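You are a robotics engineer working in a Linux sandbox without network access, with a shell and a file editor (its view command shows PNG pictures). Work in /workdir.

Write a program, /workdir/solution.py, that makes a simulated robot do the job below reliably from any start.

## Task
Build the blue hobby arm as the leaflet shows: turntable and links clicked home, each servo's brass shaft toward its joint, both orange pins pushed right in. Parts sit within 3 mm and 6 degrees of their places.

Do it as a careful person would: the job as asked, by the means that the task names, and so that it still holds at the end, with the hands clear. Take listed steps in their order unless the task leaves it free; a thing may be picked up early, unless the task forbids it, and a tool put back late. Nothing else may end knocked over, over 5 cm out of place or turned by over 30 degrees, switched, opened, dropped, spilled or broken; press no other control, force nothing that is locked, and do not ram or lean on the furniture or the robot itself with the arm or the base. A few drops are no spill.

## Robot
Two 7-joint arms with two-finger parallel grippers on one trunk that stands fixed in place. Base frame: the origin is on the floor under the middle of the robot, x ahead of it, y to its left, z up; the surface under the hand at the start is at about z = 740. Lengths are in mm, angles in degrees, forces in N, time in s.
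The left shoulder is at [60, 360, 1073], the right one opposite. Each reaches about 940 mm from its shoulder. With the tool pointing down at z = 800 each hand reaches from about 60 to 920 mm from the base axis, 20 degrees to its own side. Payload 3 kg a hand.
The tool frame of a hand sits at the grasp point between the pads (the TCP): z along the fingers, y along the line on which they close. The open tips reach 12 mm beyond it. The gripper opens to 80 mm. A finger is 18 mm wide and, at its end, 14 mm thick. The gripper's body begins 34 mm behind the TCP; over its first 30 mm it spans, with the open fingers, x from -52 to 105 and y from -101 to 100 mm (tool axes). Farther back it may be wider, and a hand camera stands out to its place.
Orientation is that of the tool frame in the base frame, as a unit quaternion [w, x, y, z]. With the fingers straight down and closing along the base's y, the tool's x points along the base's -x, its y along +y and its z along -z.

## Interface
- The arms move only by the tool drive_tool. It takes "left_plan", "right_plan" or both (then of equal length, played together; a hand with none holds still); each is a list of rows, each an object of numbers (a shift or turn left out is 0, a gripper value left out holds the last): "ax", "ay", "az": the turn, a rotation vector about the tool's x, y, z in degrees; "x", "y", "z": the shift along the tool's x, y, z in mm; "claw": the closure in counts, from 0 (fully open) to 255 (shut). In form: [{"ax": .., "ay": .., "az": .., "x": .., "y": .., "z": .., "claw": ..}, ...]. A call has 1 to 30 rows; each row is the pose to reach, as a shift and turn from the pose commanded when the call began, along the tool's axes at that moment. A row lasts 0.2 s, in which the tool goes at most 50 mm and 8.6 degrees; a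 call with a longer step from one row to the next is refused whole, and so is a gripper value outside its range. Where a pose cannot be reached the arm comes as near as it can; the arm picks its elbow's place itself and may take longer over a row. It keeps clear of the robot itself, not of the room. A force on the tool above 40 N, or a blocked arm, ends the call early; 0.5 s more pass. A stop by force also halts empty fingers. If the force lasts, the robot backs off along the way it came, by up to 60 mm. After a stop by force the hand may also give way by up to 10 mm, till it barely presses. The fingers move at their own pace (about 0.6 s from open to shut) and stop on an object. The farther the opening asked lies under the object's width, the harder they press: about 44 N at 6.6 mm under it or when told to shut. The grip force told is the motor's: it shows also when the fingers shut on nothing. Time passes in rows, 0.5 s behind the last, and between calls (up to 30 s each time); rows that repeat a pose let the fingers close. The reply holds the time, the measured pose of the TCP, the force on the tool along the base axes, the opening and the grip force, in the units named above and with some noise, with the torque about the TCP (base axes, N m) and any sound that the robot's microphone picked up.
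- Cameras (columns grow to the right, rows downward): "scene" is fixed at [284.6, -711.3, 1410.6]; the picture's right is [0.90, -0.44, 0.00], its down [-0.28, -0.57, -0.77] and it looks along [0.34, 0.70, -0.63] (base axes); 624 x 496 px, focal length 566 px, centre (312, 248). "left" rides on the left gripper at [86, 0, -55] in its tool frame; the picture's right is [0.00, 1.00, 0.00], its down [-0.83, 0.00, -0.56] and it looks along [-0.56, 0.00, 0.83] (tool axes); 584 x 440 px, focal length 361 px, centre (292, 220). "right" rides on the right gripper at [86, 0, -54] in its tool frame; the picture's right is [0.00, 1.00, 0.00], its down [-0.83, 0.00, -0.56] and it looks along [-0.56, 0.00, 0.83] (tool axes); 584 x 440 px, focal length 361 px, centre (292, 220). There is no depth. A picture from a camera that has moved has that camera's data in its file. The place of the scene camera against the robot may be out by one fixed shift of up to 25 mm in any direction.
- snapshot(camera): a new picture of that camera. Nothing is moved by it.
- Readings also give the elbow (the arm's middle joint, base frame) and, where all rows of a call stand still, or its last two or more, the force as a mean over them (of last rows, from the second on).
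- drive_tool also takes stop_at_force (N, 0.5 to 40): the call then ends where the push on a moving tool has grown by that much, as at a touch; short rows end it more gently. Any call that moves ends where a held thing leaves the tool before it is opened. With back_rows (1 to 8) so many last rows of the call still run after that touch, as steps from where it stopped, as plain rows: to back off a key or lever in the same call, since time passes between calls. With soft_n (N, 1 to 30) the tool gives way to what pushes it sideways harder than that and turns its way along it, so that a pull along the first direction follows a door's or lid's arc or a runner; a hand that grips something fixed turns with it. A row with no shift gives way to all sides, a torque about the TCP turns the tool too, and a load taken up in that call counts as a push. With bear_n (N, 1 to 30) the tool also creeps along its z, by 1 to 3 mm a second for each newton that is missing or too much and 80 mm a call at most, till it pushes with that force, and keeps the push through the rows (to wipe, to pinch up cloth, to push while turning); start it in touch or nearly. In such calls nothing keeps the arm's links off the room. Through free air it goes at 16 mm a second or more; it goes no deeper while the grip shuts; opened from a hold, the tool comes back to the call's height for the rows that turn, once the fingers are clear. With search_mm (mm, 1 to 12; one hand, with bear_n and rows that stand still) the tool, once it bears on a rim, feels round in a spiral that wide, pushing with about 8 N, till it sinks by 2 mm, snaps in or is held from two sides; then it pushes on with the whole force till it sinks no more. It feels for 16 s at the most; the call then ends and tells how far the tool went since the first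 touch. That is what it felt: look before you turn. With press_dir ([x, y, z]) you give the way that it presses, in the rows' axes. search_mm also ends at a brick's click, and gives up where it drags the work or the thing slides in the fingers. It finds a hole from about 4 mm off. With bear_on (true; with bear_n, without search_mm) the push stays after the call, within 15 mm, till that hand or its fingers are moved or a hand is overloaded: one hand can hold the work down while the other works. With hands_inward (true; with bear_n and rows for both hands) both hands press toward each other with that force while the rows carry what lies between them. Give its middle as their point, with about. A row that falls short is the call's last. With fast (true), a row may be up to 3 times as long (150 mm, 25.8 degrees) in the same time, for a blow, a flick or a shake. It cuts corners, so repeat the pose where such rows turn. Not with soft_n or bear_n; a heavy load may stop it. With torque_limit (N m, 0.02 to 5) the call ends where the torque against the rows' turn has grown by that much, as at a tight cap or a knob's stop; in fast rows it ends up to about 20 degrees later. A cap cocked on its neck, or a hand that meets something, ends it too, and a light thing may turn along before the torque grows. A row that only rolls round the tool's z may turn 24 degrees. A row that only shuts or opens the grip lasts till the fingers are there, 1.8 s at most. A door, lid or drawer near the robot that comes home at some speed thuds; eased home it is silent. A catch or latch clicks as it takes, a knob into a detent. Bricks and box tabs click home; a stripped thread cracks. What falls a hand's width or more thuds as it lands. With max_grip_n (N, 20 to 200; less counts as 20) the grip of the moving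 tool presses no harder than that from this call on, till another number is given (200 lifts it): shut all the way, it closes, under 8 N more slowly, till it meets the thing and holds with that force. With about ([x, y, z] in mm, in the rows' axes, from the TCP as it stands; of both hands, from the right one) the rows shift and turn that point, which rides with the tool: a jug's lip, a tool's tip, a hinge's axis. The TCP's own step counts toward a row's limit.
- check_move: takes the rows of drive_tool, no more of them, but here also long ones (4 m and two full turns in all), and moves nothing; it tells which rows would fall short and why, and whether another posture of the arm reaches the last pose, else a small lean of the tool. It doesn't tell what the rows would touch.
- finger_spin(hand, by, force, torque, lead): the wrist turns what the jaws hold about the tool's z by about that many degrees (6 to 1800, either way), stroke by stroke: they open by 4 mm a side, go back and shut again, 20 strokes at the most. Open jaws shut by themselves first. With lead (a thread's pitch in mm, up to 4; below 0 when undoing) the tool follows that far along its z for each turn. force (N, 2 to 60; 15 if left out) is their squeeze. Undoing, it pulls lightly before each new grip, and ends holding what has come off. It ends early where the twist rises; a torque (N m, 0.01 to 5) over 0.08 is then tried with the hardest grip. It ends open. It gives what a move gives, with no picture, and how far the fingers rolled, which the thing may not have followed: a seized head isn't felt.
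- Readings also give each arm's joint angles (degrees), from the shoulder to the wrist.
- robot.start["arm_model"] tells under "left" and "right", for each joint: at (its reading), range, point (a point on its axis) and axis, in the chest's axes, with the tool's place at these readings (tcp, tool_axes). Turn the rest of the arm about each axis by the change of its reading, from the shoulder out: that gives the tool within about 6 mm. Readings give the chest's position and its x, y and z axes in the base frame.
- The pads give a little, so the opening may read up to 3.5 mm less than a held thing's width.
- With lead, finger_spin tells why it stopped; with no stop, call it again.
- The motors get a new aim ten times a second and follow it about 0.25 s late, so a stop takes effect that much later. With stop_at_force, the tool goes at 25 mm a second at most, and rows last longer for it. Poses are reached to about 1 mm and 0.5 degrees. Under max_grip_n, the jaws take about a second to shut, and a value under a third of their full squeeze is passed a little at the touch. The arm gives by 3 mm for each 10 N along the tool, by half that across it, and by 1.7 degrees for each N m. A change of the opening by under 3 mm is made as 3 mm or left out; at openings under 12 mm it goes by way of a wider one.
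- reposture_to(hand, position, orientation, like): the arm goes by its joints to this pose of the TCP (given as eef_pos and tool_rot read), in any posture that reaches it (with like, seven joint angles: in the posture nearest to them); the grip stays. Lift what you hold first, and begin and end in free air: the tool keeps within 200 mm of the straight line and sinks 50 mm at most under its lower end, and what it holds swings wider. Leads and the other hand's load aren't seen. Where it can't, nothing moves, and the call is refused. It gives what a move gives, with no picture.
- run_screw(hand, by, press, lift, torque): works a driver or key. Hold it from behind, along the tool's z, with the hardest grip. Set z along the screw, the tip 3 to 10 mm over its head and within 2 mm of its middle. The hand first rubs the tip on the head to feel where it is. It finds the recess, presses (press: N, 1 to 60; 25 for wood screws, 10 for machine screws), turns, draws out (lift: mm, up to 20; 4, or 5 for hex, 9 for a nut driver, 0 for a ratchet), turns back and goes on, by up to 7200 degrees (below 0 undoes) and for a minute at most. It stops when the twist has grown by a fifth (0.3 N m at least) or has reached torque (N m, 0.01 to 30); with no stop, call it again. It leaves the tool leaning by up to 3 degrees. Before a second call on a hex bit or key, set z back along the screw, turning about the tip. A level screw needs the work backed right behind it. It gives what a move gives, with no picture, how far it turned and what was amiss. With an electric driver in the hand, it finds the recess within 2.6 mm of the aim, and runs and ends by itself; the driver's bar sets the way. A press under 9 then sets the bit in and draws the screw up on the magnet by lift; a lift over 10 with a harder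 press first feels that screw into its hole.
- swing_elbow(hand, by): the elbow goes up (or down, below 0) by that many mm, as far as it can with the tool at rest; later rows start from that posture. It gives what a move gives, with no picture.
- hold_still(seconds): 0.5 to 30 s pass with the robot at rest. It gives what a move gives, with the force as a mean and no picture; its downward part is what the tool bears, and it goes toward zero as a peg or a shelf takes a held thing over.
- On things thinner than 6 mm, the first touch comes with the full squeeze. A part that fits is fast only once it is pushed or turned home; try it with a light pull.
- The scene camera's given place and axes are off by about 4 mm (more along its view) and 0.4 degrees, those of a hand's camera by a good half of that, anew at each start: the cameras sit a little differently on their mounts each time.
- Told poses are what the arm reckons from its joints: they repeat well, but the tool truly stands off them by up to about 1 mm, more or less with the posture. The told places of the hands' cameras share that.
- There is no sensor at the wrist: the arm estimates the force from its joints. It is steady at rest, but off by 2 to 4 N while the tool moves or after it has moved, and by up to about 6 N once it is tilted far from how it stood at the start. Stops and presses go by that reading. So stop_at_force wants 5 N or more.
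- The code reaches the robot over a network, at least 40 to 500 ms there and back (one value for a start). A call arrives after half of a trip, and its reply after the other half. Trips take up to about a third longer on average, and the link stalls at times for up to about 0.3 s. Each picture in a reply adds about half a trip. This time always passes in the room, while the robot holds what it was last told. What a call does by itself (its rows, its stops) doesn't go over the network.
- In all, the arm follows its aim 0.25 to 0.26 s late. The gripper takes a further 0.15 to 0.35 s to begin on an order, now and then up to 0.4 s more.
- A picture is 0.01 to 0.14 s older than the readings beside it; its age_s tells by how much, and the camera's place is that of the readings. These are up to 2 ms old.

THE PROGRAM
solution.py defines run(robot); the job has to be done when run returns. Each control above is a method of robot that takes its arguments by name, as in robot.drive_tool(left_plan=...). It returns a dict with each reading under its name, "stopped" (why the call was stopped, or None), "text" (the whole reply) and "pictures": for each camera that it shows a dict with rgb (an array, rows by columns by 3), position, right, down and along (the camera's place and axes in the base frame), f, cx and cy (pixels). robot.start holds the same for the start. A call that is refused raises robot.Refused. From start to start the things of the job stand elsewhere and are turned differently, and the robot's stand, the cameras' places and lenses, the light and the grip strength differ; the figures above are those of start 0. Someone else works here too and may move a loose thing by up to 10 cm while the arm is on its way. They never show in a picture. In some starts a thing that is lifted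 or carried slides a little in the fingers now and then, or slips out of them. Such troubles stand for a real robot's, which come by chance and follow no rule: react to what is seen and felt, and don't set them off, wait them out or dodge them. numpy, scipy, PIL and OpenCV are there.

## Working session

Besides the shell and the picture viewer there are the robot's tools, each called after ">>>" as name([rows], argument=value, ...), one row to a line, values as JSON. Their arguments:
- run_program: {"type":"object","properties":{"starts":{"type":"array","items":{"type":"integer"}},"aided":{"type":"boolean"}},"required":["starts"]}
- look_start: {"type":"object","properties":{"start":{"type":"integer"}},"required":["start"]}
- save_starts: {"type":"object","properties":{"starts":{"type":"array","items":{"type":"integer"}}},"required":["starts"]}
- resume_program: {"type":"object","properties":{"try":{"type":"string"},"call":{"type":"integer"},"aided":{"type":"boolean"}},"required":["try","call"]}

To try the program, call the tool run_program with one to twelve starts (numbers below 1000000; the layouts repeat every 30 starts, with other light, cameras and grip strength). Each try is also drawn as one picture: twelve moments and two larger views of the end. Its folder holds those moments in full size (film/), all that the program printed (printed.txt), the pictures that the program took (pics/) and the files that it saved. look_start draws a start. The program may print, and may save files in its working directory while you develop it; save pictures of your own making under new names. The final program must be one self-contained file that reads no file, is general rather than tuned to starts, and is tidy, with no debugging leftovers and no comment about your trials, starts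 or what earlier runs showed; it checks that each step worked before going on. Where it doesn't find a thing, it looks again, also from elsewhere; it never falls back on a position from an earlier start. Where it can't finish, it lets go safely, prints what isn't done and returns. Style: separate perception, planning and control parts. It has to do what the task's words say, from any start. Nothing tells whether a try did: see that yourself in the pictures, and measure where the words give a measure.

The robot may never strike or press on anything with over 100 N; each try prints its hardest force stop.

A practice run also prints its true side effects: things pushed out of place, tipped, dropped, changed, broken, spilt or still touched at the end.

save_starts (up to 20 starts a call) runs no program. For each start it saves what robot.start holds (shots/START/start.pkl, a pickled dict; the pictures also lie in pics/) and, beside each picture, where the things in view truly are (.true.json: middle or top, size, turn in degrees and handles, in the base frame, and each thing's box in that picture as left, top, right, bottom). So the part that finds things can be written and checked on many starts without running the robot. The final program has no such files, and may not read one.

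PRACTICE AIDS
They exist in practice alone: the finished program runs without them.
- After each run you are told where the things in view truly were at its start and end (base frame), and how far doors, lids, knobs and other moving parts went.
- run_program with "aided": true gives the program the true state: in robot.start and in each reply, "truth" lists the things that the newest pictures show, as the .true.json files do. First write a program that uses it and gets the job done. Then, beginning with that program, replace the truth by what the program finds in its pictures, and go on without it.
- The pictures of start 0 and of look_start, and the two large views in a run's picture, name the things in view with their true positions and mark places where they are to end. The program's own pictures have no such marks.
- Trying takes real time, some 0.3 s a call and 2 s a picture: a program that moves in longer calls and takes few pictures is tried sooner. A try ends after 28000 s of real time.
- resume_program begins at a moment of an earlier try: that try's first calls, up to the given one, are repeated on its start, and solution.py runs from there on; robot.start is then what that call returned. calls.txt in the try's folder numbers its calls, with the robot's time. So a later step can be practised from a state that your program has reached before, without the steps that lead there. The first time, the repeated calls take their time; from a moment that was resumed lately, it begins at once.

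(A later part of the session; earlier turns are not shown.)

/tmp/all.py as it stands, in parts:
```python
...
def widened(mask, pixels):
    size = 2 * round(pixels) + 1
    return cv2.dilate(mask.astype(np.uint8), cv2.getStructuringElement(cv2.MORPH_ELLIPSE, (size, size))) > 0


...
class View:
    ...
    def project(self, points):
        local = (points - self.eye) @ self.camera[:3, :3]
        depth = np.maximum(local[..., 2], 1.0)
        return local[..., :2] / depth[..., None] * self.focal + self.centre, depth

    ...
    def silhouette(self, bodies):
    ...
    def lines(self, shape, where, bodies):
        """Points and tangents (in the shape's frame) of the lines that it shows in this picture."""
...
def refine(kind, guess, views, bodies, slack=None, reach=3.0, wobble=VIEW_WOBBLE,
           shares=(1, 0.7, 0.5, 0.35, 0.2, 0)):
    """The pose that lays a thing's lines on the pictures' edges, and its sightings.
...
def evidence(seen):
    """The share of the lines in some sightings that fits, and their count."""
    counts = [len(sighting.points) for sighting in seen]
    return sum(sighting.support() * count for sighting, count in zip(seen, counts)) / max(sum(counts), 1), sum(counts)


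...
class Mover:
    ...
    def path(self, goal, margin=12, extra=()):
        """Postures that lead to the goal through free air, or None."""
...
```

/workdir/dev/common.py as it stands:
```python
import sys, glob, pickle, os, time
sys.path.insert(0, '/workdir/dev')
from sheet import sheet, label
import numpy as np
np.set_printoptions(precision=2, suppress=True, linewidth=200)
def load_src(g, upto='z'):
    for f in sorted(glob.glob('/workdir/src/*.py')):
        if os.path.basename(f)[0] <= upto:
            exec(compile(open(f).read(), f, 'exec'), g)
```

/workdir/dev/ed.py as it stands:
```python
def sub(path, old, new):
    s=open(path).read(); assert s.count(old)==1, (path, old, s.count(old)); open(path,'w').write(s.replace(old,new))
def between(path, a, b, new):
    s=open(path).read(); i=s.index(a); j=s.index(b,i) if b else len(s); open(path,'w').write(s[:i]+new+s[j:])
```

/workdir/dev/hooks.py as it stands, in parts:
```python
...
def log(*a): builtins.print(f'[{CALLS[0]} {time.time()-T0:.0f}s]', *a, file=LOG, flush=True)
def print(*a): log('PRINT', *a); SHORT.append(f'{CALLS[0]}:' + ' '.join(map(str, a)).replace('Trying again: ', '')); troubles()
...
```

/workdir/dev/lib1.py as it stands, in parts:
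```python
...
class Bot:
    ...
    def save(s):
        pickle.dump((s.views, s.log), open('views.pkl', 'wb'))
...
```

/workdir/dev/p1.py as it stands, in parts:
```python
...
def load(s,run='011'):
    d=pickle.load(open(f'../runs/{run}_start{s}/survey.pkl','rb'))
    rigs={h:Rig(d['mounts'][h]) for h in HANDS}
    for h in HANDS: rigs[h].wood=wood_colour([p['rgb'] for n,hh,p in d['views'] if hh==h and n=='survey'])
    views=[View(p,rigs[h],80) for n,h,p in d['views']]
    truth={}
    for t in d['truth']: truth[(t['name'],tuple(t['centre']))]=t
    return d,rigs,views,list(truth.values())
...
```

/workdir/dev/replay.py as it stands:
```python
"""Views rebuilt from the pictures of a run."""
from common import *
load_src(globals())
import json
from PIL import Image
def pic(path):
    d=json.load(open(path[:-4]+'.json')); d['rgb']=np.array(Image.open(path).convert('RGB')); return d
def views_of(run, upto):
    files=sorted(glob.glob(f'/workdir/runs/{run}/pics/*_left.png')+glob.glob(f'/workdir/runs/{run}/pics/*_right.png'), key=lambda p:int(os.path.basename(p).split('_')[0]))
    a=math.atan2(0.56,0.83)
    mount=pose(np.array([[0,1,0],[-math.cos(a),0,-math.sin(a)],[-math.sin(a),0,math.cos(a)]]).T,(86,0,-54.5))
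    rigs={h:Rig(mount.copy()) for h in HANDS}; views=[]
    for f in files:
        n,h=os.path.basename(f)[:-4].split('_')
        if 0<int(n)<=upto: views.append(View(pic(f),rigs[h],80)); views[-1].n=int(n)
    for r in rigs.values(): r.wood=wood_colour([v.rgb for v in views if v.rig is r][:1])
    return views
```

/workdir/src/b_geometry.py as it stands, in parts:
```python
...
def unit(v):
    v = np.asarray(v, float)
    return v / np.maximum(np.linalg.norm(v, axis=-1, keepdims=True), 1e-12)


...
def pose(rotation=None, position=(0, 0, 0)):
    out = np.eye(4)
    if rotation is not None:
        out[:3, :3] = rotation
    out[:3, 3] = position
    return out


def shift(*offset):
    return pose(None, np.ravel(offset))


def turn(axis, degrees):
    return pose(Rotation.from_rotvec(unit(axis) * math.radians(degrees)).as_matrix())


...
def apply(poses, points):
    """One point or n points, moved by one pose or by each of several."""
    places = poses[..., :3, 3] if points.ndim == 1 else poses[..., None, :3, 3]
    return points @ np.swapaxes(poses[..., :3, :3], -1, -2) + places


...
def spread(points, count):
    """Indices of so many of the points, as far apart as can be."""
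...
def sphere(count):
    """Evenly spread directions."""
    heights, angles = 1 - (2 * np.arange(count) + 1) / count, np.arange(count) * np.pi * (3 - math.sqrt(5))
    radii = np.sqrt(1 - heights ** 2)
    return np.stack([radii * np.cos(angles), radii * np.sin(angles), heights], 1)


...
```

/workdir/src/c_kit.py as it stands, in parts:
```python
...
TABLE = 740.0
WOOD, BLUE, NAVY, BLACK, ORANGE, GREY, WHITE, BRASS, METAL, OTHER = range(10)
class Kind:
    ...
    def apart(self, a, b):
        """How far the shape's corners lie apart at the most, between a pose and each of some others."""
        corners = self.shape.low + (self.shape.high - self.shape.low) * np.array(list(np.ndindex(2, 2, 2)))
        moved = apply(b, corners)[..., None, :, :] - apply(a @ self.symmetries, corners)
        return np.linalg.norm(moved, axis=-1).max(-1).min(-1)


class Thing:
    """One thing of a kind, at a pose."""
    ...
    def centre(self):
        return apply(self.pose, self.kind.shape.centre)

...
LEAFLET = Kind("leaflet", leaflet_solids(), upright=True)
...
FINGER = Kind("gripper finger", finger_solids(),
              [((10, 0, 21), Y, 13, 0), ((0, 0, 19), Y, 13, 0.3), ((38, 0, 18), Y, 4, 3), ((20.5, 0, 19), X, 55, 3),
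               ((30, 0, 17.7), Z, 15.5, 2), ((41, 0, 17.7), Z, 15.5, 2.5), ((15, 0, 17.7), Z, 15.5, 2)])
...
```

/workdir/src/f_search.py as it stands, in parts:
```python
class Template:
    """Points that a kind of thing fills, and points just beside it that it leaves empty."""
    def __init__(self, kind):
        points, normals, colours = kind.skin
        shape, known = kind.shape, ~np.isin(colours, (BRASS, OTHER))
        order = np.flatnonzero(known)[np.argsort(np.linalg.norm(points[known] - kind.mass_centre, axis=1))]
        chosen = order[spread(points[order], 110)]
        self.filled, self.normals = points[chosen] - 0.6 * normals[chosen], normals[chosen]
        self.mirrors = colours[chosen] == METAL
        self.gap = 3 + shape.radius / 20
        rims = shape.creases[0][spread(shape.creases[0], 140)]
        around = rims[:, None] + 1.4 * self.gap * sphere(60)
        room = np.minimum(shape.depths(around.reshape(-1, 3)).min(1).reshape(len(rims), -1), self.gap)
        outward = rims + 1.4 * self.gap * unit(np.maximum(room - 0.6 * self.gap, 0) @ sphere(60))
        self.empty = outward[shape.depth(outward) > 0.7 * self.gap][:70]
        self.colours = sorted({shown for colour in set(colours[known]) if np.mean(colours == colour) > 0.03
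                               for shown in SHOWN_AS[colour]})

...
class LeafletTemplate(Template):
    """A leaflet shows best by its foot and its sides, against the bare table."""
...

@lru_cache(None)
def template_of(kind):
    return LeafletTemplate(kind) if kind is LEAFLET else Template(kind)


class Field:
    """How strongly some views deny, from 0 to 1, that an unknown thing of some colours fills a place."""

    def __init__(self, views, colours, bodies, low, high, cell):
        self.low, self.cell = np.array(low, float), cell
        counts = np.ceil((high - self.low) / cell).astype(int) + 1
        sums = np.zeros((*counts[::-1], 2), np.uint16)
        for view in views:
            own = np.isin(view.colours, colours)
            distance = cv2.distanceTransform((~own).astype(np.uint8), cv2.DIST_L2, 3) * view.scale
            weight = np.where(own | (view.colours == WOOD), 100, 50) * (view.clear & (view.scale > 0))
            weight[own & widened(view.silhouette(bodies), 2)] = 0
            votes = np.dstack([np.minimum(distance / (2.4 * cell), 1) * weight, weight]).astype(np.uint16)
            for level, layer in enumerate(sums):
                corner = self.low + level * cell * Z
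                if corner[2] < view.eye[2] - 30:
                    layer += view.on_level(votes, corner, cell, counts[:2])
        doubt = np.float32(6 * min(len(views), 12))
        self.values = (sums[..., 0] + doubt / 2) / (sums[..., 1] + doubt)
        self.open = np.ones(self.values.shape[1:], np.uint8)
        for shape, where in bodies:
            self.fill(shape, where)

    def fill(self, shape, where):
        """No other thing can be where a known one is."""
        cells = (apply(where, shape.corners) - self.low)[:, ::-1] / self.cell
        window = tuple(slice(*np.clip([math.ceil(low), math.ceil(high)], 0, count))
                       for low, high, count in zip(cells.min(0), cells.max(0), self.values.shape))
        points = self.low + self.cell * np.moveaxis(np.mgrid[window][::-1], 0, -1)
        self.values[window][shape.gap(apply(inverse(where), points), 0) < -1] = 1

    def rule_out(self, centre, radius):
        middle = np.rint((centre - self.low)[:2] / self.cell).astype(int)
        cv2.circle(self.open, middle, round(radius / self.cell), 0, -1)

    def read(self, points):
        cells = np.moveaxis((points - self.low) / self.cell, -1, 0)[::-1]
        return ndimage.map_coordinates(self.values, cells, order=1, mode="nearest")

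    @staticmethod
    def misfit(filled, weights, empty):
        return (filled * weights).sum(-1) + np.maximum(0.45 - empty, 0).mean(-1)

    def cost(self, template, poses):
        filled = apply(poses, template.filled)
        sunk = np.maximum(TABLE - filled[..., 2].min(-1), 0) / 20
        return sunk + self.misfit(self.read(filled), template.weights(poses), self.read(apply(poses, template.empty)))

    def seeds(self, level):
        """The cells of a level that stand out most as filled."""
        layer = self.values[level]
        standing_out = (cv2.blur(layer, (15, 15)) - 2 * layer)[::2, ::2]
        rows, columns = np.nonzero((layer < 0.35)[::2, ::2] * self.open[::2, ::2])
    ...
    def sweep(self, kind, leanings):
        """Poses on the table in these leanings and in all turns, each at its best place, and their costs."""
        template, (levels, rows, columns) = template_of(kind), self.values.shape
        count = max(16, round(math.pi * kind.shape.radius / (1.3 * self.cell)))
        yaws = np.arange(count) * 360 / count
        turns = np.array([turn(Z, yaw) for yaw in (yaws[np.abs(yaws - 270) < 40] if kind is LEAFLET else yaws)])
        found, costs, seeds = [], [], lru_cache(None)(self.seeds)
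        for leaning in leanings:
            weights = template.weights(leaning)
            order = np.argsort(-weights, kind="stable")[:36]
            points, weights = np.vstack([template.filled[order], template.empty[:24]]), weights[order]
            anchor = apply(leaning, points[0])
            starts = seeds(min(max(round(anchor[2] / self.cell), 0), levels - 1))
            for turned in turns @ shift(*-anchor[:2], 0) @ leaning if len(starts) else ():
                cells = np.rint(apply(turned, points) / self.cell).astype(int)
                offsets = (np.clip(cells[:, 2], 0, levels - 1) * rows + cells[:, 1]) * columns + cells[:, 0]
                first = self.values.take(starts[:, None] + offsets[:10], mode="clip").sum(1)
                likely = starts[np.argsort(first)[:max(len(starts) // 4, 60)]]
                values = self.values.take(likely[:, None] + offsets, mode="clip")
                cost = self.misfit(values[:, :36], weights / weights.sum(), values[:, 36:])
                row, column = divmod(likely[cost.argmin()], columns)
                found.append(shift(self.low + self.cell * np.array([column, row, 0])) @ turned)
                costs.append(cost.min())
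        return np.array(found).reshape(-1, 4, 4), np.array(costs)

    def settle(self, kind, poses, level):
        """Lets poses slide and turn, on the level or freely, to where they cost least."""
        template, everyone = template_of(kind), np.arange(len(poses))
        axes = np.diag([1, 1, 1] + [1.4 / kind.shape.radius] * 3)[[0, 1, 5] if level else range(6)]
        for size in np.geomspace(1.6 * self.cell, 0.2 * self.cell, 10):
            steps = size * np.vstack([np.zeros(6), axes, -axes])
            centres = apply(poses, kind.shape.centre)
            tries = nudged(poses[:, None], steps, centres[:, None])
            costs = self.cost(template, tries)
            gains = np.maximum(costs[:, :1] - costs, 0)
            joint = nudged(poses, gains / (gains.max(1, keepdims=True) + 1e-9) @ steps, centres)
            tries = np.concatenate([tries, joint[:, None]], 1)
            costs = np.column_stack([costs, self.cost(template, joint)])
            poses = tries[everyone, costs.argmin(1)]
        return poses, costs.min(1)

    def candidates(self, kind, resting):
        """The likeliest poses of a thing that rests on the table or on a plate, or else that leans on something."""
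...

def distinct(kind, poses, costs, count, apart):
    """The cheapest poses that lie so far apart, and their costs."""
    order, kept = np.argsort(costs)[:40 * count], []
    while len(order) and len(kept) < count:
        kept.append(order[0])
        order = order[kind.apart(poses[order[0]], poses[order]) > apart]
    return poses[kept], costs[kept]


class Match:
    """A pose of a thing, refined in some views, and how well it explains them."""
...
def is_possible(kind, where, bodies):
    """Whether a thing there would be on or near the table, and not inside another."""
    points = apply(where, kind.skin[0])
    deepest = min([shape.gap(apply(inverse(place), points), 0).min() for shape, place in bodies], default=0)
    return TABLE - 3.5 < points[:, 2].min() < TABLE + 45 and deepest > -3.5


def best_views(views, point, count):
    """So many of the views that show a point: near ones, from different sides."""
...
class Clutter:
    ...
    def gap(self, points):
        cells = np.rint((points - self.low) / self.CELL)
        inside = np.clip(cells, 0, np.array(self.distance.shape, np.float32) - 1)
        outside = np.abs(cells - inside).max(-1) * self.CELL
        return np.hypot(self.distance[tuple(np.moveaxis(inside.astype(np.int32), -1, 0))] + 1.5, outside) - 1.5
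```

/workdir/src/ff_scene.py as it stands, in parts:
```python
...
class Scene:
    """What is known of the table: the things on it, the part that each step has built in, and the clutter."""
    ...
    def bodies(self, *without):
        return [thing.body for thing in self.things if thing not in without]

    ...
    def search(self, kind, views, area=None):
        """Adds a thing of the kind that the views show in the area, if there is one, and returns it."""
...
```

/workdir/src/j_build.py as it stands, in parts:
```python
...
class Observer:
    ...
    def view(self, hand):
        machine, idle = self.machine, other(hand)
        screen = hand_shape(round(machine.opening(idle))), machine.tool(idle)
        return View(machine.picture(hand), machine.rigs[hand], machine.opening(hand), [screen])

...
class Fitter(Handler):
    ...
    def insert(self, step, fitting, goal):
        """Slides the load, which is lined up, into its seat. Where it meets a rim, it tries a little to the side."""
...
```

```bash
cd /workdir; cat src/d_view.py; dev/lg2.sh 038_start18 | cut -c1-900 | head -8
```

```text
# ============================================================ PERCEPTION

GAMMA = 2.2


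def told_camera(picture):
    """The pose of a picture's camera: x right, y down, z along."""
    axes = np.array([picture["right"], picture["down"], picture["along"]]).T
    return pose(Rotation.from_matrix(axes).as_matrix(), picture["position"])


def wood_colour(pictures):
    """The table's colour in one camera's pictures."""
    pixels = np.vstack([picture[::4, ::4].reshape(-1, 3) for picture in pictures]).astype(float)
    red, green, blue = pixels.T
    return np.median(pixels[(red > 1.2 * blue) & (red < 1.4 * green) & (red > 60)], 0)


def widened(mask, pixels):
    size = 2 * round(pixels) + 1
    return cv2.dilate(mask.astype(np.uint8), cv2.getStructuringElement(cv2.MORPH_ELLIPSE, (size, size))) > 0


class Rig:
    """What is known of one hand: how its camera sits and shows the table's
    colour, and how far its arm's readings are off."""

    def __init__(self, told_mount):
        self.told_mount, self.mount, self.offset, self.wood = told_mount, told_mount.copy(), np.zeros(3), None

    def true_tool(self, told):
        return shift(-self.offset) @ told


class View:
    """One picture of a hand's camera. The screens are the bodies of the robot and its load that may be in it."""

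    def __init__(self, picture, rig, opening, screens=()):
        self.rgb, self.focal, self.rig, self.opening = picture["rgb"], picture["f"], rig, round(opening)
        self.centre = np.array([picture["cx"], picture["cy"]]) - 0.5
        self.height, self.width = self.rgb.shape[:2]
        self.told_tool, self.screens = told_camera(picture) @ inverse(rig.told_mount), list(screens)
        self.settle()

    def settle(self):
        """Takes over the rig's latest calibration."""
        self.tool = self.rig.true_tool(self.told_tool)
        self.camera = self.tool @ self.rig.mount

    def correct(self, change):
        self.tool, self.camera = change @ self.tool, change @ self.camera

    @property
    def eye(self):
        return self.camera[:3, 3]

    @property
    def jaws(self):
        return jaw_shape(self.opening), self.tool

    @cached_property
    def light(self):
        """The smoothed picture in linear light, where edges lie at their true places."""
        return cv2.GaussianBlur((self.rgb.astype(np.float32) / 255) ** GAMMA, (0, 0), 0.7)

    @cached_property
    def colours(self):
        """The colour class of every pixel, judged against the table's colour."""
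        logs = np.log(cv2.GaussianBlur(self.rgb.astype(np.float32), (0, 0), 0.8) + 6) - np.log(self.rig.wood + 6)
        red, blue, level = logs[..., 0] - logs[..., 1], logs[..., 2] - logs[..., 1], logs[..., 1]
        rules = [(BLUE, (red < -0.38) & (blue > 0.3)), (NAVY, (blue > 0.5) & (red < 0.1)),
                 (ORANGE, (red > 0.2) & (red < 0.9) & (blue < -0.3)), (OTHER, (np.abs(red) > 0.38) | (blue > 0.5)),
                 (BRASS, blue < -0.28), (BLACK, level < -0.85), (WOOD, red - blue > -0.19), (WHITE, level > 0.1)]
        return np.select([rule for _, rule in rules], [colour for colour, _ in rules], GREY).astype(np.uint8)

    @cached_property
    def clear(self):
        """The pixels that the robot does not hide."""
        return ~widened(self.silhouette([self.jaws] + self.screens), 7)

    @cached_property
    def scale(self):
        """The size of every pixel near the table; 0 where its ray does not go down."""
        pixels = np.stack(np.meshgrid(np.arange(self.width), np.arange(self.height)), -1)
        sinking = -self.rays(pixels)[..., 2].astype(np.float32)
        return np.where(sinking > 0.15, (self.eye[2] - TABLE - 10) / self.focal / np.maximum(sinking, 0.15), 0)

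    def project(self, points):
        local = (points - self.eye) @ self.camera[:3, :3]
        depth = np.maximum(local[..., 2], 1.0)
        return local[..., :2] / depth[..., None] * self.focal + self.centre, depth

    def rays(self, pixels):
        flat = (pixels - self.centre) / self.focal
        return np.concatenate([flat, np.ones(flat.shape[:-1] + (1,))], -1) @ self.camera[:3, :3].T

    def covers(self, pixels, border=0):
        return ((pixels[..., 0] >= border) & (pixels[..., 0] <= self.width - 1 - border)
                & (pixels[..., 1] >= border) & (pixels[..., 1] <= self.height - 1 - border))

    def at(self, image, pixels):
        columns, rows = np.clip(np.rint(pixels), 0, (self.width - 1, self.height - 1)).astype(int).T
        return image[rows, columns]

    def on_level(self, image, corner, cell, counts):
        """An image as it falls on a level grid with its first cell at the corner."""
        lens = np.array([[self.focal, 0, self.centre[0]], [0, self.focal, self.centre[1]], Z])
        mapping = lens @ self.camera[:3, :3].T @ np.array([cell * X, cell * Y, corner - self.eye]).T
        return cv2.warpPerspective(image, mapping, tuple(counts), flags=cv2.INTER_NEAREST | cv2.WARP_INVERSE_MAP)

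    def silhouette(self, bodies):
        mask = np.zeros((self.height, self.width), np.uint8)
        for shape, where in bodies:
            into_camera = inverse(self.camera) @ where
            for solid in shape.solids:
                corners = apply(into_camera, solid.corners)
                front, behind = corners[corners[:, 2] >= 10], corners[corners[:, 2] < 10]
                if len(front) and len(behind):
                    way = behind - front[:, None]
                    cuts = front[:, None] + way * (10 - front[:, None, 2:]) / way[..., 2:]
                    front = np.vstack([front, cuts.reshape(-1, 3)])
                if len(front):
                    pixels = front[:, :2] / front[:, 2:] * self.focal + self.centre
                    cv2.fillConvexPoly(mask, cv2.convexHull(np.rint(pixels * 4).astype(np.int32)), 1, shift=2)
        return mask > 0

    def shows(self, shape, where, points, bodies):
        """Which points on a shape (in its frame) are in the picture and hidden by nothing."""
        world = apply(where, points)
        seen = self.covers(self.project(world)[0], 3)
        for body, place, shrink in ([(shape, where, 0.15), (*self.jaws, -1.2)]
                                    + [(*screen, -1.5) for screen in self.screens] + [(*b, 0.1) for b in bodies]):
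            eye, local = apply(inverse(place), self.eye), apply(inverse(place), world[seen])
            way = unit(local - eye)
            near = np.linalg.norm(np.cross(body.centre - eye, way), axis=1) < body.radius + 2
            if near.any():
                seen[np.flatnonzero(seen)[near]] = body.hits(eye, local[near], shrink)[0] > 1
        return seen

    def lines(self, shape, where, bodies):
        """Points and tangents (in the shape's frame) of the lines that it shows in this picture."""
        eye = apply(inverse(where), self.eye)
        stride = max(1, round(1.8 * np.linalg.norm(eye - shape.centre) / self.focal))
        points, tangents = [np.vstack(pair)[::stride] for pair in zip(shape.creases, shape.contours(eye))]
        end_on = np.abs((unit(points - eye) * tangents).sum(1)) > 0.97
        seen = self.shows(shape, where, points, bodies) & ~end_on
        return points[seen], tangents[seen]

    def normals(self, points, tangents):
        """Pixels of points on lines, the lines' normals in the picture, and how
        a point's shift in space moves it along that normal (pixels per mm)."""
        pixels, depth = self.project(points)
        along = unit(self.project(points + 0.1 * tangents)[0] - pixels)
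        normals = np.stack([-along[:, 1], along[:, 0]], 1)
        tilt = -(normals * (pixels - self.centre)).sum(1)
        gain = np.column_stack([normals * self.focal, tilt]) / depth[:, None]
        return pixels, normals, gain @ self.camera[:3, :3].T

    def edges_near(self, pixels, normals, reach):
        """Offset along each normal of the likeliest edge, and its contrast per pixel."""
        span = math.ceil(2 * reach) + 2
        steps = np.arange(-span, span + 1) / 2
        along = np.stack([normals[:, 1], -normals[:, 0]], 1)
        line = pixels[:, None] + normals[:, None] * steps[:, None]
        profile = sum(cv2.remap(self.light, (line + side * along[:, None]).astype(np.float32), None,
                                cv2.INTER_LINEAR, borderMode=cv2.BORDER_REPLICATE) for side in (-1.2, 0, 1.2)) / 3
        slope = np.linalg.norm(profile[:, 2:] - profile[:, :-2], axis=2)
        levels = 255 * profile ** (1 / GAMMA)
        contrast = np.linalg.norm(levels[:, 3:-1] - levels[:, 1:-3], axis=2)
        before, here, after = slope[:, :-2], slope[:, 1:-1], slope[:, 2:]
        places = steps[2:-2]
        merit = np.where((here >= before) & (here > after), np.sqrt(contrast) * np.exp(-(places / reach) ** 2), 0)
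        rows, best = np.arange(len(pixels)), merit.argmax(1)
        before, here, after = before[rows, best], here[rows, best], after[rows, best]
        fine = 0.25 * (before - after) / np.minimum(before - 2 * here + after, -1e-9)
        return places[best] + np.clip(fine, -0.5, 0.5), np.where(merit[rows, best] > 0, contrast[rows, best], 0)
/workdir/runs/038_start18
58 search gripper finger None | 58 base [620.06 15.99 740. ] good 0.5816326756648194 missing ['gripper finger'] views 24 | 58 crowded ['upper arm', 'joint pin', 'gripper finger'] 
63 GRAS upper arm r14 | 73 LAY DOWN | 75 STOP[-0.2 -0.1 2.3] 
79 GRAS joint pin r15 | 86 LAY DOWN 
92 GRAS gripper finger l12 | 102 LAY DOWN | 104 STOP[-1.2 -0.1 -1.5] | (-5.3 96.5 0.3) 
111 GRAS base motor l0 | 121 FIT base motor l0 | (23.2 0.8 1.4) | c9.9/0.6 [-0.2 1.2 7.3] | c9.4/1.8 [-1.4 2.4 6.9] | c7.7/1.8 [-3.2 1.2 5.7] | c10.6/0.7 [-2.6 1.0 6.0] | c8.8/0.5 [-3.3 1.6 5.8] | c10.6/1.0 [-1.6 0.4 5.7] | c0.6/2.0 [-0.5 0.7 5.9] | (0.1 0.6 0.3) | (-20.1 149.6 0.4) 
184 GRAS ring bearing l0 | 191 FIT ring bearing l0 | (19.5 0.6 0.6) | c0.3/0.5 [0.8 -0.4 1.0] | (-0.0 0.8 0.1) | 220 review turntable None [0.0, -0.0, 0.0, 0.0, 0.0, 0.0] | 220 !! the turntable is not where it was. | 226 search turntable (([ 5., 177., 14.]), ([-0., 0., 1.])) | (-29.5 176.7 44.9) 
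228 GRAS turntable l0 | 235 FIT turntable l0 | (19.9 0.1 0.4) | c1.6/0.5 [-1.4 1.8 5.9] | (1.6 0.1 0.3) | press | 290 snap[-0.6 -1.3 21.4] | c5.8/0.3 [-0.7 0.8 21.2] snap | (0.3 0.2 0.2) | (-36.7 140.7 170.9) 
```

```bash
cd /workdir; export OMP_NUM_THREADS=1 OPENBLAS_NUM_THREADS=1; cat > dev/t18.py <<'E'
import sys; sys.path.insert(0,'/workdir/dev')
from replay import *
import pickle
def setup(run, upto):
    views=views_of(run,upto)
    st=pickle.load(open(f'/workdir/runs/{run}/cp{upto:03d}.pkl','rb'))
    KINDS={k.name:k for k in list(globals().values()) if isinstance(k,Kind)}
    things=[Thing(KINDS[n],p) for n,p in st['things']]
    base=things[0]
    sc=Scene(base,views); sc.things=things
    return views,sc
if __name__=='__main__':
    views,sc=setup('042_start48',59)
    print(len(views),sc.good)
    # brute force near truth
    c=np.array([654,20,752.])
    best=[]
    for up in (Y,-Y):
        R=Rotation.align_vectors([Z],[up])[0].as_matrix()
        for yaw in range(0,360,10):
            T=shift(c)@turn(Z,yaw)@pose(R)@shift(-FINGER.shape.centre)
            bv=best_views(views,c,5)
            w,seen=refine(FINGER,T,bv,sc.bodies(),reach=3,shares=(1,.5,.2))
            s,l=evidence(seen); best.append(((s-.3)*math.sqrt(l),s,l,w))
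    best.sort(key=lambda b:-b[0])
    for b in best[:5]:
        m=Match(FINGER,b[3],views,sc.bodies(),reach=3)
        print(np.round(b[:3],2),m.support,m.likeness,m.merit,apply(m.pose,FINGER.shape.centre),m.pose[2,:3],is_possible(FINGER,m.pose,sc.bodies()))
    m=Match(FINGER,best[0][3],views,sc.bodies(),reach=3)
    mid=sc.base.centre[:2]
    f=Field(views,[BLUE],sc.bodies(),(*(mid-170),TABLE),np.array([*(mid+170),TABLE+70]),2.5)
    t=template_of(FINGER)
    print('true cost',f.cost(t,m.pose[None]), f.read(apply(m.pose,t.filled)).round(2))
    for r in (True,False):
        g=f.candidates(FINGER,r); print(r,f.cost(t,g).round(2),[round(float(FINGER.apart(m.pose,x))) for x in g]); print(apply(g,FINGER.shape.centre).round())
    np.save('/tmp/f18.npy',m.pose)
E
time python3 dev/t18.py
```

```text
20 0.5623240841310204
[ 11.5    0.69 867.  ] 0.7000655316096305 0.9906112497875168 20.062170873520902 [653.67  20.   752.13] [0.05 1.   0.  ] True
[ 10.59   0.66 872.  ] 0.7004053490445997 0.9906218646720757 20.09070630759208 [653.68  19.99 752.12] [ 0.05  1.   -0.  ] True
[  7.69   0.56 869.  ] 0.700910293358365 0.9906111791725007 20.13284439611992 [653.67  20.01 752.13] [0.05 1.   0.  ] True
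[  4.25   0.46 749.  ] 0.4975007001332887 0.9979517543093215 9.187738759553719 [654.11  20.43 752.26] [ 0.13 -0.99 -0.02] False
[ -0.25   0.29 764.  ] 0.4994171799547751 0.9974091155459168 9.263463195531157 [654.23  20.29 752.55] [ 0.14 -0.99 -0.08] False
true cost [0.32] [0.5  0.5  0.04 0.06 0.5  0.5  0.46 0.03 0.03 0.07 0.43 0.5  0.5  0.5  0.07 0.05 0.5  0.08 0.5  0.02 0.5  0.5  0.03 0.02 0.33 0.04 0.05 0.04 0.04 0.5  0.49 0.03 0.5  0.5  0.17 0.03 0.03 0.5  0.08
 0.5  0.02 0.5  0.5  0.5  0.5  0.07 0.04 0.03 0.5  0.5  0.03 0.05 0.06 0.5  0.5  0.5  0.5  0.5  0.5  0.15 0.03 0.05 0.5  0.03 0.5  0.5  0.5  0.03 0.5  0.5  0.03 0.03 0.5  0.5  0.5  0.04 0.5  0.05
 0.46 0.5  0.03 0.07 0.04 0.04 0.03 0.03 0.04 0.03 0.27 0.02 0.06 0.5  0.03 0.03 0.03 0.5  0.02 0.06 0.2  0.03 0.03 0.14 0.03 0.03 0.11 0.03 0.39 0.11 0.5  0.09]
True [0.25 0.26 0.27 0.27 0.27 0.27 0.27 0.27 0.28 0.28] [78, 79, 61, 35, 65, 77, 28, 71, 64, 23]
[[671.  33. 767.]
 [669.  33. 772.]
 [656.  37. 752.]
 [659.  18. 752.]
 [674.  15. 752.]
 [680.  22. 752.]
 [657.  20. 752.]
 [674.  31. 767.]
 [656.  39. 757.]
 [655.  22. 752.]]
False [0.22 0.22 0.23 0.23 0.23 0.23 0.23 0.23 0.24 0.24 0.24 0.24 0.24 0.24 0.24 0.24 0.25 0.25 0.25 0.25] [57, 55, 48, 76, 31, 49, 31, 50, 73, 27, 26, 32, 53, 37, 64, 79, 55, 38, 81, 34]
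[[656.  32. 761.]
 [657.  28. 764.]
 [656.  29. 761.]
 [671.  29. 769.]
 [658.  24. 763.]
 [652.  30. 759.]
 [661.  24. 762.]
 [657.  26. 764.]
 [658.  41. 750.]
 [655.  22. 760.]
 [662.  25. 758.]
 [655.  24. 764.]
 [669.  20. 765.]
 [660.  25. 764.]
 [675.  25. 766.]
 [672.  32. 768.]
 [654.  35. 757.]
 [665.  19. 763.]
 [674.  30. 771.]
 [653.  26. 758.]]
real	0m11.812s
user	0m10.615s
sys	0m0.432s
```

```bash
cd /workdir; dev/lg2.sh 040_start22 | cut -c1-500 | head -14; grep -n "search forearm" runs/040_start22/log.txt; python3 - <<'E'
import json,glob
import numpy as np
for s in range(30):
    things={}
    for f in glob.glob(f'/workdir/shots/{s}/pics/*.true.json'):
        d=json.load(open(f)); d=d if isinstance(d,list) else d.get('things',d)
        for t in d: things[(t['name'],tuple(t['centre']))]=t
    b=np.array([620,15])
    near=[(t['name'],(np.array(t['centre'][:2])-b).astype(int).tolist(),t['centre'][2],t['tilt']) for t in things.values() if np.linalg.norm(np.array(t['centre'][:2])-b)<75]
    if near: print(s,near)
E
```

```text
/workdir/runs/040_start22
65 search forearm None | 65 base [620.51 14.76 740. ] good 0.6355931722657693 missing ['forearm'] views 26 | 65 crowded ['joint pin', 'joint pin', 'small servo'] 
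69 GRAS joint pin r0 | 76 LAY DOWN 
84 GRAS joint pin r0 | 91 LAY DOWN 
99 GRAS small servo r20 | 106 LAY DOWN | (-5.0 162.9 0.6) 
115 GRAS base motor l1 | 125 FIT base motor l0 | (22.8 0.3 0.9) | c0.2/0.1 [0.8 -0.5 -0.1] | (0.1 0.5 0.2) | (-20.1 186.7 0.1) 
160 GRAS ring bearing l0 | 167 FIT ring bearing l0 | (18.7 0.8 0.5) | c0.3/0.2 [0.1 -0.3 0.9] | (0.0 0.3 0.1) | (-29.9 132.0 23.6) 
197 GRAS turntable l0 | 204 FIT turntable l0 | (19.5 1.3 0.5) | c1.5/0.6 [-2.4 0.8 7.4] | (1.5 0.3 0.2) | press | 255 snap[-2.3 2.1 19.8] | c6.7/1.4 [-3.6 1.7 19.8] snap | (0.4 0.2 0.2) | (-36.6 120.5 61.3) 
267 GRAS large servo l0 | 274 FIT large servo l0 | (33.5 0.6 0.4) | c0.3/0.3 [0.3 0.8 3.8] | (-0.0 0.1 1.4) | (-85.5 117.2 110.6) 
317 GRAS upper arm r15 | 327 HAND  l60 | 343 FIT upper arm l60 | (59.3 0.1 0.4) | c-0.2/0.1 [-1.2 -0.4 0.8] | (1.0 0.4 0.5) | press | 430 snap[-2.2 -5.5 21.9] | c5.5/1.1 [-2.9 -4.8 22.0] snap | (-0.3 0.2 0.2) | (144.0 155.7 60.4) 
445 GRAS joint pin l15 | 453 FIT joint pin l47 | 453 REFUSED the robot refused a move: it found no way there; nothing moved | (33.2 0.6 0.5) | c-0.1/0.3 [0.2 1.6 1.0] | (6.0 1.2 3.5) | press | c0.6/0.6 [-7.7 -1.5 3.4] | (0.4 0.6 3.1) | 541 search forearm (([ 123., -125., 1.]), ([ 0.02, 1. , -0. ])) | (-131.6 146.9 90.0) 
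547 GRAS forearm r1 | 554 HAND  l20 | 571 FIT forearm l20 | (57.6 0.5 0.2) | nopoke | nopoke | c0.3/0.1 [-0.3 -0.1 0.1] | (1.2 0.2 0.2) | press | 654 snap[-3.0 -4.3 16.2] | c6.4/1.3 [-4.9 -4.8 17.0] snap | (0.1 0.1 0.2) | (250.4 200.3 59.7) 
670 GRAS joint pin r0 | 680 FIT joint pin r0 | (35.1 0.2 0.8) | c-0.0/0.2 [-0.9 0.4 -1.4] | (5.7 0.6 3.7) | press | c-0.2/0.4 [-1.4 1.8 -0.9] | (0.3 0.7 2.7) | (-134.6 249.8 179.7) 
764 GRAS small servo r1 | 771 FIT small servo r0 | (34.9 1.4 0.5) | nopoke | c0.2/0.5 [-0.1 1.1 1.8] | (0.1 0.8 1.1) | (-151.6 144.4 36.2) 
7:[65 307s] search forearm None
416:[541 1335s] search forearm (array([ 123., -125.,    1.]), array([ 0.02,  1.  , -0.  ]))
0 [('small servo', [-42, -26], 752.0, 0)]
1 [('ring bearing', [-48, 4], 745.0, 0), ('small servo', [-17, 68], 752.0, 0)]
2 [('joint pin', [24, -39], 748.0, 90), ('joint pin', [-38, -3], 748.0, 90)]
3 [('small servo', [-46, -49], 752.0, 0), ('joint pin', [28, -27], 748.0, 90)]
6 [('small servo', [-37, 35], 752.0, 0)]
10 [('large servo', [53, 33], 760.0, 0)]
13 [('large servo', [44, -6], 760.0, 0)]
15 [('gripper finger', [-3, 19], 746.0, 90)]
16 [('ring bearing', [-43, 59], 745.0, 0)]
17 [('small servo', [-16, 42], 752.0, 0), ('joint pin', [-16, -46], 748.0, 90)]
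18 [('gripper finger', [34, 5], 752.0, 89)]
19 [('joint pin', [-64, -18], 748.0, 90)]
20 [('ring bearing', [-59, 10], 745.0, 0), ('gripper finger', [2, 58], 749.0, 12)]
21 [('small servo', [-42, -12], 752.0, 0)]
29 [('turntable', [27, 19], 766.0, 0)]
```

```bash
cd /workdir; python3 - <<'E'
import re,glob,numpy as np
for d in sorted(glob.glob('/workdir/runs/0[34]*')):
    try: L=open(d+'/log.txt').read().split('\n')
    except: continue
    out=[]
    for l in L:
        m=re.search(r'^\[(\d+).*search (.*?) \(array\(\[(.*?)\]\)',l)
        if m:
            v=np.array([float(x) for x in m.group(3).split(',')])
            if np.linalg.norm(v[:2])<72: out.append((int(m.group(1)),m.group(2),v.astype(int).tolist()))
    if out: print(d[-12:],out)
E
```

```text
s/034_start1 [(56, 'upper arm', [59, -5, 4])]
/038_start13 [(64, 'large servo', [44, 45, 8])]
/038_start18 [(1014, 'gripper finger', [46, 4, -3])]
/039_start15 [(63, 'gripper finger', [-4, 69, -5])]
/039_start19 [(64, 'gripper finger', [46, 14, -2])]
/040_start28 [(65, 'upper arm', [51, 26, 10])]
/040_start29 [(63, 'upper arm', [59, 10, 7])]
/041_start43 [(63, 'large servo', [44, 45, 8])]
/042_start31 [(57, 'upper arm', [59, -5, 4])]
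/042_start75 [(56, 'gripper finger', [-4, 69, -5])]
/042_start79 [(57, 'gripper finger', [46, 14, -2])]
```

```bash
cd /workdir; export OMP_NUM_THREADS=1 OPENBLAS_NUM_THREADS=1; sed -n 95,295p src/b_geometry.py
```

```text
def lifted(outline, height):
    return np.column_stack([outline, np.full(len(outline), float(height))])


class Solid:
    """A convex body between two parallel outlines, with the lines that it shows."""

    def __init__(self, bottom, top, colour, lines=(), barrels=()):
        self.bottom, self.top, self.colour = bottom, top, colour
        self.lines, self.barrels, self.corners = list(lines), list(barrels), np.vstack([bottom, top])
        along = np.roll(bottom, -1, 0) - bottom
        up = unit(np.cross(along[0], along[1]))
        self.normals = np.vstack([unit(np.cross(along, top - bottom)), -up, up])
        self.offsets = (self.normals * np.vstack([bottom, bottom[:1], top[:1]])).sum(1)

    def moved(self, frame):
        return Solid(apply(frame, self.bottom), apply(frame, self.top), self.colour,
                     [apply(frame, line) for line in self.lines],
                     [(apply(frame, ends), radius) for ends, radius in self.barrels])

    def faces(self):
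        count = len(self.bottom)
        sides = [np.array([self.bottom[i], self.bottom[(i + 1) % count],
                           self.top[(i + 1) % count], self.top[i]]) for i in range(count)]
        return sides + [self.bottom, self.top]


def closed(points):
    return np.vstack([points, points[:1]])


def prism(outline, low, high, colour):
    bottom, top = lifted(outline, low), lifted(outline, high)
    lines = [closed(bottom), closed(top)] + [np.array(pair) for pair in zip(bottom, top)]
    return [Solid(bottom, top, colour, lines)]


def box(xs, ys, zs, colour):
    """A box; each extent is a pair of limits or a width about the origin."""
    (x0, x1), (y0, y1), (z0, z1) = [sorted(e) if np.ndim(e) else (-e / 2, e / 2) for e in (xs, ys, zs)]
    return prism(np.array([[x0, y0], [x1, y0], [x1, y1], [x0, y1]], float), z0, z1, colour)


def rim(radius, height):
    return closed(lifted(circle(radius, 72), height))


def rod(radius, low, high, colour, tip_radius=None, sides=16):
    tip = radius if tip_radius is None else tip_radius
    barrels = [(np.array([low * Z, high * Z]), radius)] if tip_radius is None else []
    return [Solid(lifted(circle(radius, sides), low), lifted(circle(tip, sides), high), colour,
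                  [rim(radius, low), rim(tip, high)], barrels)]


def tube(inner, outer, low, high, colour, sides=16):
    near, far = circle(inner / math.cos(math.pi / sides), sides), circle(outer, sides)
    outlines = [np.array([near[i - 1], far[i - 1], far[i], near[i]]) for i in range(sides)]
    solids = [Solid(lifted(outline, low), lifted(outline, high), colour) for outline in outlines]
    solids[0].lines = [rim(radius, height) for radius in (inner, outer) for height in (low, high)]
    solids[0].barrels = [(np.array([low * Z, high * Z]), outer)]
    return solids


def walls(outer_x, outer_y, inner_x, inner_y, zs, colour):
    """The four walls of a socket."""
    ox, oy, ix, iy = [e if np.ndim(e) else (-e / 2, e / 2) for e in (outer_x, outer_y, inner_x, inner_y)]
    return (box((ox[0], ix[0]), oy, zs, colour) + box((ix[1], ox[1]), oy, zs, colour)
            + box(ix, (oy[0], iy[0]), zs, colour) + box(ix, (iy[1], oy[1]), zs, colour))


def placed(frame, solids):
    return [solid.moved(frame) for solid in solids]


UPRIGHT = pose(np.array([X, Z, -Y]).T)


def plate(outline, ys, colour):
    """A plate between two values of y, from its outline in x and z."""
    return placed(UPRIGHT, prism(np.array(outline, float), -max(ys), -min(ys), colour))


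def cheek(width, low, centre, ys, colour, hole_colour):
    """An upright plate with a round top and a pin hole in its middle."""
    arc = circle(width / 2, 24)[:13] + (0, centre)
    body = plate(np.vstack([[(-width / 2, low), (width / 2, low)], arc]), ys, colour)
    hole = placed(shift(0, 0, centre) @ UPRIGHT, rod(4.4, -max(ys) - 0.02, -min(ys) + 0.02, hole_colour, sides=8))
    body[0].lines, hole[0].barrels = body[0].lines[:4], []
    return body + hole


class Shape:
    """A rigid thing: a union of convex solids."""

    def __init__(self, solids):
        self.solids = solids
        self.normals = np.vstack([s.normals for s in solids]).astype(np.float32)
        self.offsets = np.concatenate([s.offsets for s in solids]).astype(np.float32)
        self.firsts = np.cumsum([0] + [len(s.offsets) for s in solids[:-1]])
        self.corners = np.vstack([s.corners for s in solids])
        self.low, self.high = self.corners.min(0), self.corners.max(0)
        self.centre = (self.low + self.high) / 2
        self.radius = np.linalg.norm(self.corners - self.centre, axis=1).max()
        self.segments = np.vstack([np.stack([line[:-1], line[1:]], 1) for s in solids for line in s.lines])
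        self.barrels = [barrel for s in solids for barrel in s.barrels]

    def depths(self, points):
        """How far each point lies outside each solid (below 0: inside)."""
        above = points.astype(np.float32) @ self.normals.T - self.offsets
        return np.maximum.reduceat(above, self.firsts, axis=1)

    def depth(self, points):
        return self.depths(points).min(1)

    def gap(self, points, limit):
        """Like depth, but no more than the limit, which makes it much faster."""
        out = np.full(points.shape[:-1], limit, np.float32)
        near = ((points > self.low - limit) & (points < self.high + limit)).all(-1)
        close = points[near]
        if len(close):
            batches = np.array_split(close, len(close) // 20000 + 1)
            out[near] = np.minimum(np.concatenate([self.depth(batch) for batch in batches]), limit)
        return out

    def hits(self, eye, points, shrink=0.0):
        """Where the rays from the eye first enter the shape, as shares of the
        way to the points (inf: nowhere), and which solid they enter."""
        gap = self.offsets - np.float32(shrink) - self.normals @ eye.astype(np.float32)
        rate = (points - eye).astype(np.float32) @ self.normals.T
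        rate[np.abs(rate) < 1e-6] = 1e-6
        share = gap / rate
        enter = np.maximum.reduceat(np.where(rate < 0, share, np.float32(0)), self.firsts, axis=1)
        leave = np.minimum.reduceat(np.where(rate > 0, share, np.float32(np.inf)), self.firsts, axis=1)
        enter[enter >= leave] = np.inf
        return enter.min(1), enter.argmin(1)

    @cached_property
    def crease_marks(self):
        """Points about 1.5 mm apart on the real creases: segment numbers and shares."""
        lengths = np.linalg.norm(self.segments[:, 1] - self.segments[:, 0], axis=1)
        ends = np.cumsum(lengths)
        at = np.arange(0.75, ends[-1], 1.5)
        index = np.searchsorted(ends, at)
        share = 1 - (ends[index] - at) / lengths[index]
        points, tangents = self.on_segments(index, share)
        side = unit(np.cross(tangents, [0.53, 0.31, 0.79]))
        around = circle(0.45, 24, 0.5)
        probes = points[:, None] + around[:, :1] * side[:, None] + around[:, 1:] * np.cross(tangents, side)[:, None]
        depths = np.vstack([self.depths(part) for part in np.array_split(probes.reshape(-1, 3), 24)])
        inside = (depths.min(1) < 0).reshape(-1, 24)
        colours = np.array([s.colour for s in self.solids])[depths.argmin(1)].reshape(-1, 24)
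        filled = inside.sum(1)
        two_colours = np.where(inside, colours, -1).max(1) != np.where(inside, colours, 99).min(1)
        real = (filled < 23) & ((np.abs(filled - 12) > 1) | two_colours)
        for i, j in sorted(cKDTree(points).query_pairs(0.8)):
            if real[i] and abs(tangents[i] @ tangents[j]) > 0.9:
                real[j] = False
        return index[real], share[real]

    def on_segments(self, index, share):
        start, end = self.segments[index, 0], self.segments[index, 1]
        return start + (end - start) * share[:, None], unit(end - start)

    @cached_property
    def creases(self):
        return self.on_segments(*self.crease_marks)

    def contours(self, eye):
        """Points and tangents of the lines along which round walls turn away from the eye."""
        points, tangents = [np.zeros((0, 3))], [np.zeros((0, 3))]
        for (start, end), radius in self.barrels:
            axis = unit(end - start)
            out = across(eye - start, axis)
            near = min(radius / max(np.linalg.norm(out), 1e-6), 1.0)
            count = int(np.linalg.norm(end - start) / 1.5 + 0.25)
            spine = start + (end - start) * ((np.arange(count) + 0.5) / max(count, 1))[:, None]
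            for sign in (-1, 1):
                side = near * unit(out) + sign * math.sqrt(1 - near ** 2) * np.cross(axis, unit(out))
                points.append(spine + radius * side)
                tangents.append(np.tile(axis, (count, 1)))
        return np.vstack(points), np.vstack(tangents)

    def skin(self, spacing):
        """Points on the outer surface, about so far apart, with normals and colours."""
        points, normals, colours = [], [], []
        for solid in self.solids:
            for face, normal in zip(solid.faces(), solid.normals):
                u = unit(face[1] - face[0])
                axes = np.array([u, np.cross(normal, u)])
                flat = (face - face[0]) @ axes.T
                ticks = [lo + (hi - lo) * (np.arange(n) + 0.5) / n for lo, hi in zip(flat.min(0), flat.max(0))
                         for n in [max(1, round((hi - lo) / spacing))]]
                grid = face[0] + np.stack(np.meshgrid(*ticks), -1).reshape(-1, 2) @ axes
                grid = grid[(grid @ solid.normals.T - solid.offsets).max(1) < 1e-3]
                points.append(grid)
                normals.append(np.tile(normal, (len(grid), 1)))
                colours.append(np.full(len(grid), solid.colour))
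        points, normals, colours = np.vstack(points), np.vstack(normals), np.concatenate(colours)
        outer = self.depth(points + 0.2 * normals) > 0
        return points[outer], normals[outer], colours[outer]
```

```bash
cd /workdir; export OMP_NUM_THREADS=1 OPENBLAS_NUM_THREADS=1; cp -r src /tmp/src_042; python3 - <<'E'
import sys; sys.path.insert(0,'dev')
from ed import *
p='src/f_search.py'
sub(p,'''@lru_cache(None)
def template_of(kind):
    return LeafletTemplate(kind) if kind is LEAFLET else Template(kind)


class Field:
    """How strongly some views deny, from 0 to 1, that an unknown thing of some colours fills a place."""
''','''class LineTemplate(Template):
    """A thing that lies on another of its own colour shows only by its upper lines."""

    def __init__(self, kind):
        super().__init__(kind)
        creases, ways = kind.shape.creases[0], sphere(60)
        self.filled = creases[spread(creases, 110)]
        free = kind.shape.gap(self.filled[:, None] + ways, 1) > 0
        self.normals, self.upper_only = unit(free @ ways), np.ones(len(free), bool)


@lru_cache(None)
def template_of(kind, by_lines=False):
    return (LeafletTemplate if kind is LEAFLET else LineTemplate if by_lines else Template)(kind)


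class Field:
    """How strongly some views deny, from 0 to 1, that an unknown thing of some colours fills a place."""

    by_lines = False
''')
sub(p,'''            own = np.isin(view.colours, colours)
            distance = cv2.distanceTransform((~own).astype(np.uint8), cv2.DIST_L2, 3) * view.scale
            weight = np.where(own | (view.colours == WOOD), 100, 50) * (view.clear & (view.scale > 0))
            weight[own & widened(view.silhouette(bodies), 2)] = 0
            votes''','''            own = np.isin(view.colours, colours)
            weight = np.where(own | (view.colours == WOOD), 100, 50) * (view.clear & (view.scale > 0))
            marks, explained = self.marks(view, own, bodies)
            weight[explained] = 0
            distance = cv2.distanceTransform((~marks).astype(np.uint8), cv2.DIST_L2, 3) * view.scale
            votes''')
sub(p,'''    def fill(self, shape, where):''','''    @staticmethod
    def marks(view, own, bodies):
        """The pixels that speak for a thing, and those that tell nothing because known bodies explain them."""
        return own, own & widened(view.silhouette(bodies), 2)

    def fill(self, shape, where):''')
s=open(p).read()
s=s.replace('self.mirrors','self.upper_only').replace("template, (levels, rows, columns) = template_of(kind), self","template, (levels, rows, columns) = template_of(kind, self.by_lines), self").replace("template, everyone = template_of(kind), np","template, everyone = template_of(kind, self.by_lines), np")
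s=s.replace('''def distinct(kind, poses''','''class LineField(Field):
    """How strongly some views deny that a line of an unknown thing of some colours runs through a place."""

    by_lines = True

    @staticmethod
    def marks(view, own, bodies):
        known = np.zeros_like(own)
        for body in bodies:
            points = view.lines(*body, [each for each in bodies if each is not body])[0]
            columns, rows = np.rint(view.project(apply(body[1], points))[0]).astype(int).T
            known[rows, columns] = True
        known, edges = widened(known, 1), cv2.Canny(cv2.GaussianBlur(view.rgb, (0, 0), 0.9), LOW, HIGH, L2gradient=True)
        return (edges > 0) & widened(own, 2) & ~known, known


LOW, HIGH = 14, 28
def distinct(kind, poses''')
open(p,'w').write(s)
E
cat > dev/t18b.py <<'E'
import sys; sys.path.insert(0,'/workdir/dev')
exec(open('/workdir/dev/t18.py').read().split("if __name__")[0])
from PIL import Image
views,sc=setup('042_start48',59)
true=np.load('/tmp/f18.npy'); mid=sc.base.centre[:2]
bv=best_views(views,sc.base.centre,8)
ims=[]
for v in bv[:4]:
    own=v.colours==BLUE
    m,k=LineField.marks(v,own,sc.bodies())
    im=v.rgb.copy(); im[k]=(0,90,0); im[m]=(255,0,0)
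    c=v.project(sc.base.centre[None])[0][0].astype(int)
    im=np.pad(im,((110,110),(110,110),(0,0)))[c[1]:c[1]+220,c[0]:c[0]+220]
    ims.append(cv2.resize(im,None,fx=2,fy=2,interpolation=cv2.INTER_NEAREST))
Image.fromarray(np.hstack(ims)).save('/workdir/m.png')
for vs,name in ((bv,'best8'),(views,'all')):
  for cell in (1.25,1.6,2.0):
    t0=time.time()
    f=LineField(vs,[BLUE],sc.bodies(),(*(mid-100),TABLE),np.array([*(mid+100),TABLE+70]),cell)
    t=template_of(FINGER,True)
    print(name,cell,'true cost',f.cost(t,true[None]))
    for r in (True,False):
        g=f.candidates(FINGER,r); print('  ',r,f.cost(t,g).round(2)[:10],[round(float(FINGER.apart(true,x))) for x in g],round(time.time()-t0,1))
E
python3 dev/t18b.py
```

```text
best8 1.25 true cost [0.3]
   True [0.31] [2] 1.7
   False [0.32 0.34 0.35 0.36 0.38 0.38 0.39 0.39 0.39 0.4 ] [36, 67, 9, 84, 28, 81, 25, 86, 89, 88, 96, 53, 85, 97, 33, 77, 82, 72, 40, 83] 2.6
best8 1.6 true cost [0.28]
   True [0.29 0.4  0.41] [2, 87, 82] 1.1
   False [0.27 0.29 0.32 0.33 0.34 0.35 0.35 0.35 0.35 0.36] [3, 35, 84, 91, 82, 94, 86, 25, 16, 30, 92, 84, 84, 96, 83, 97, 67, 82, 48, 86] 1.9
best8 2.0 true cost [0.29]
   True [0.29 0.32 0.34 0.37 0.37 0.38 0.38 0.38 0.38 0.38] [2, 35, 65, 87, 88, 84, 79, 82, 90, 29] 0.9
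   False [0.28 0.29 0.31 0.31 0.31 0.31 0.32 0.32 0.32 0.32] [35, 8, 9, 47, 25, 33, 83, 84, 59, 65, 97, 85, 81, 82, 81, 27, 33, 54, 35, 85] 1.5
all 1.25 true cost [0.28]
   True [0.29 0.34] [2, 36] 2.8
   False [0.31 0.32 0.39 0.39 0.39 0.4  0.4  0.41 0.41 0.41] [36, 6, 86, 25, 87, 67, 79, 27, 34, 27, 67, 43, 71, 83, 40, 87, 72, 33, 83, 36] 3.4
all 1.6 true cost [0.26]
   True [0.27 0.32 0.37 0.39] [2, 35, 84, 87] 2.0
   False [0.27 0.29 0.32 0.33 0.33 0.34 0.35 0.35 0.35 0.36] [35, 37, 9, 11, 9, 25, 88, 69, 22, 68, 81, 58, 88, 82, 28, 67, 64, 49, 70, 39] 2.6
all 2.0 true cost [0.27]
   True [0.28 0.32 0.36 0.36 0.37 0.37 0.38 0.38 0.38 0.38] [2, 36, 84, 87, 31, 82, 86, 88, 31, 27] 1.8
   False [0.27 0.27 0.28 0.31 0.32 0.32 0.32 0.32 0.33 0.33] [35, 3, 31, 11, 78, 11, 62, 23, 65, 80, 80, 82, 84, 70, 35, 42, 30, 84, 82, 38] 2.3
```

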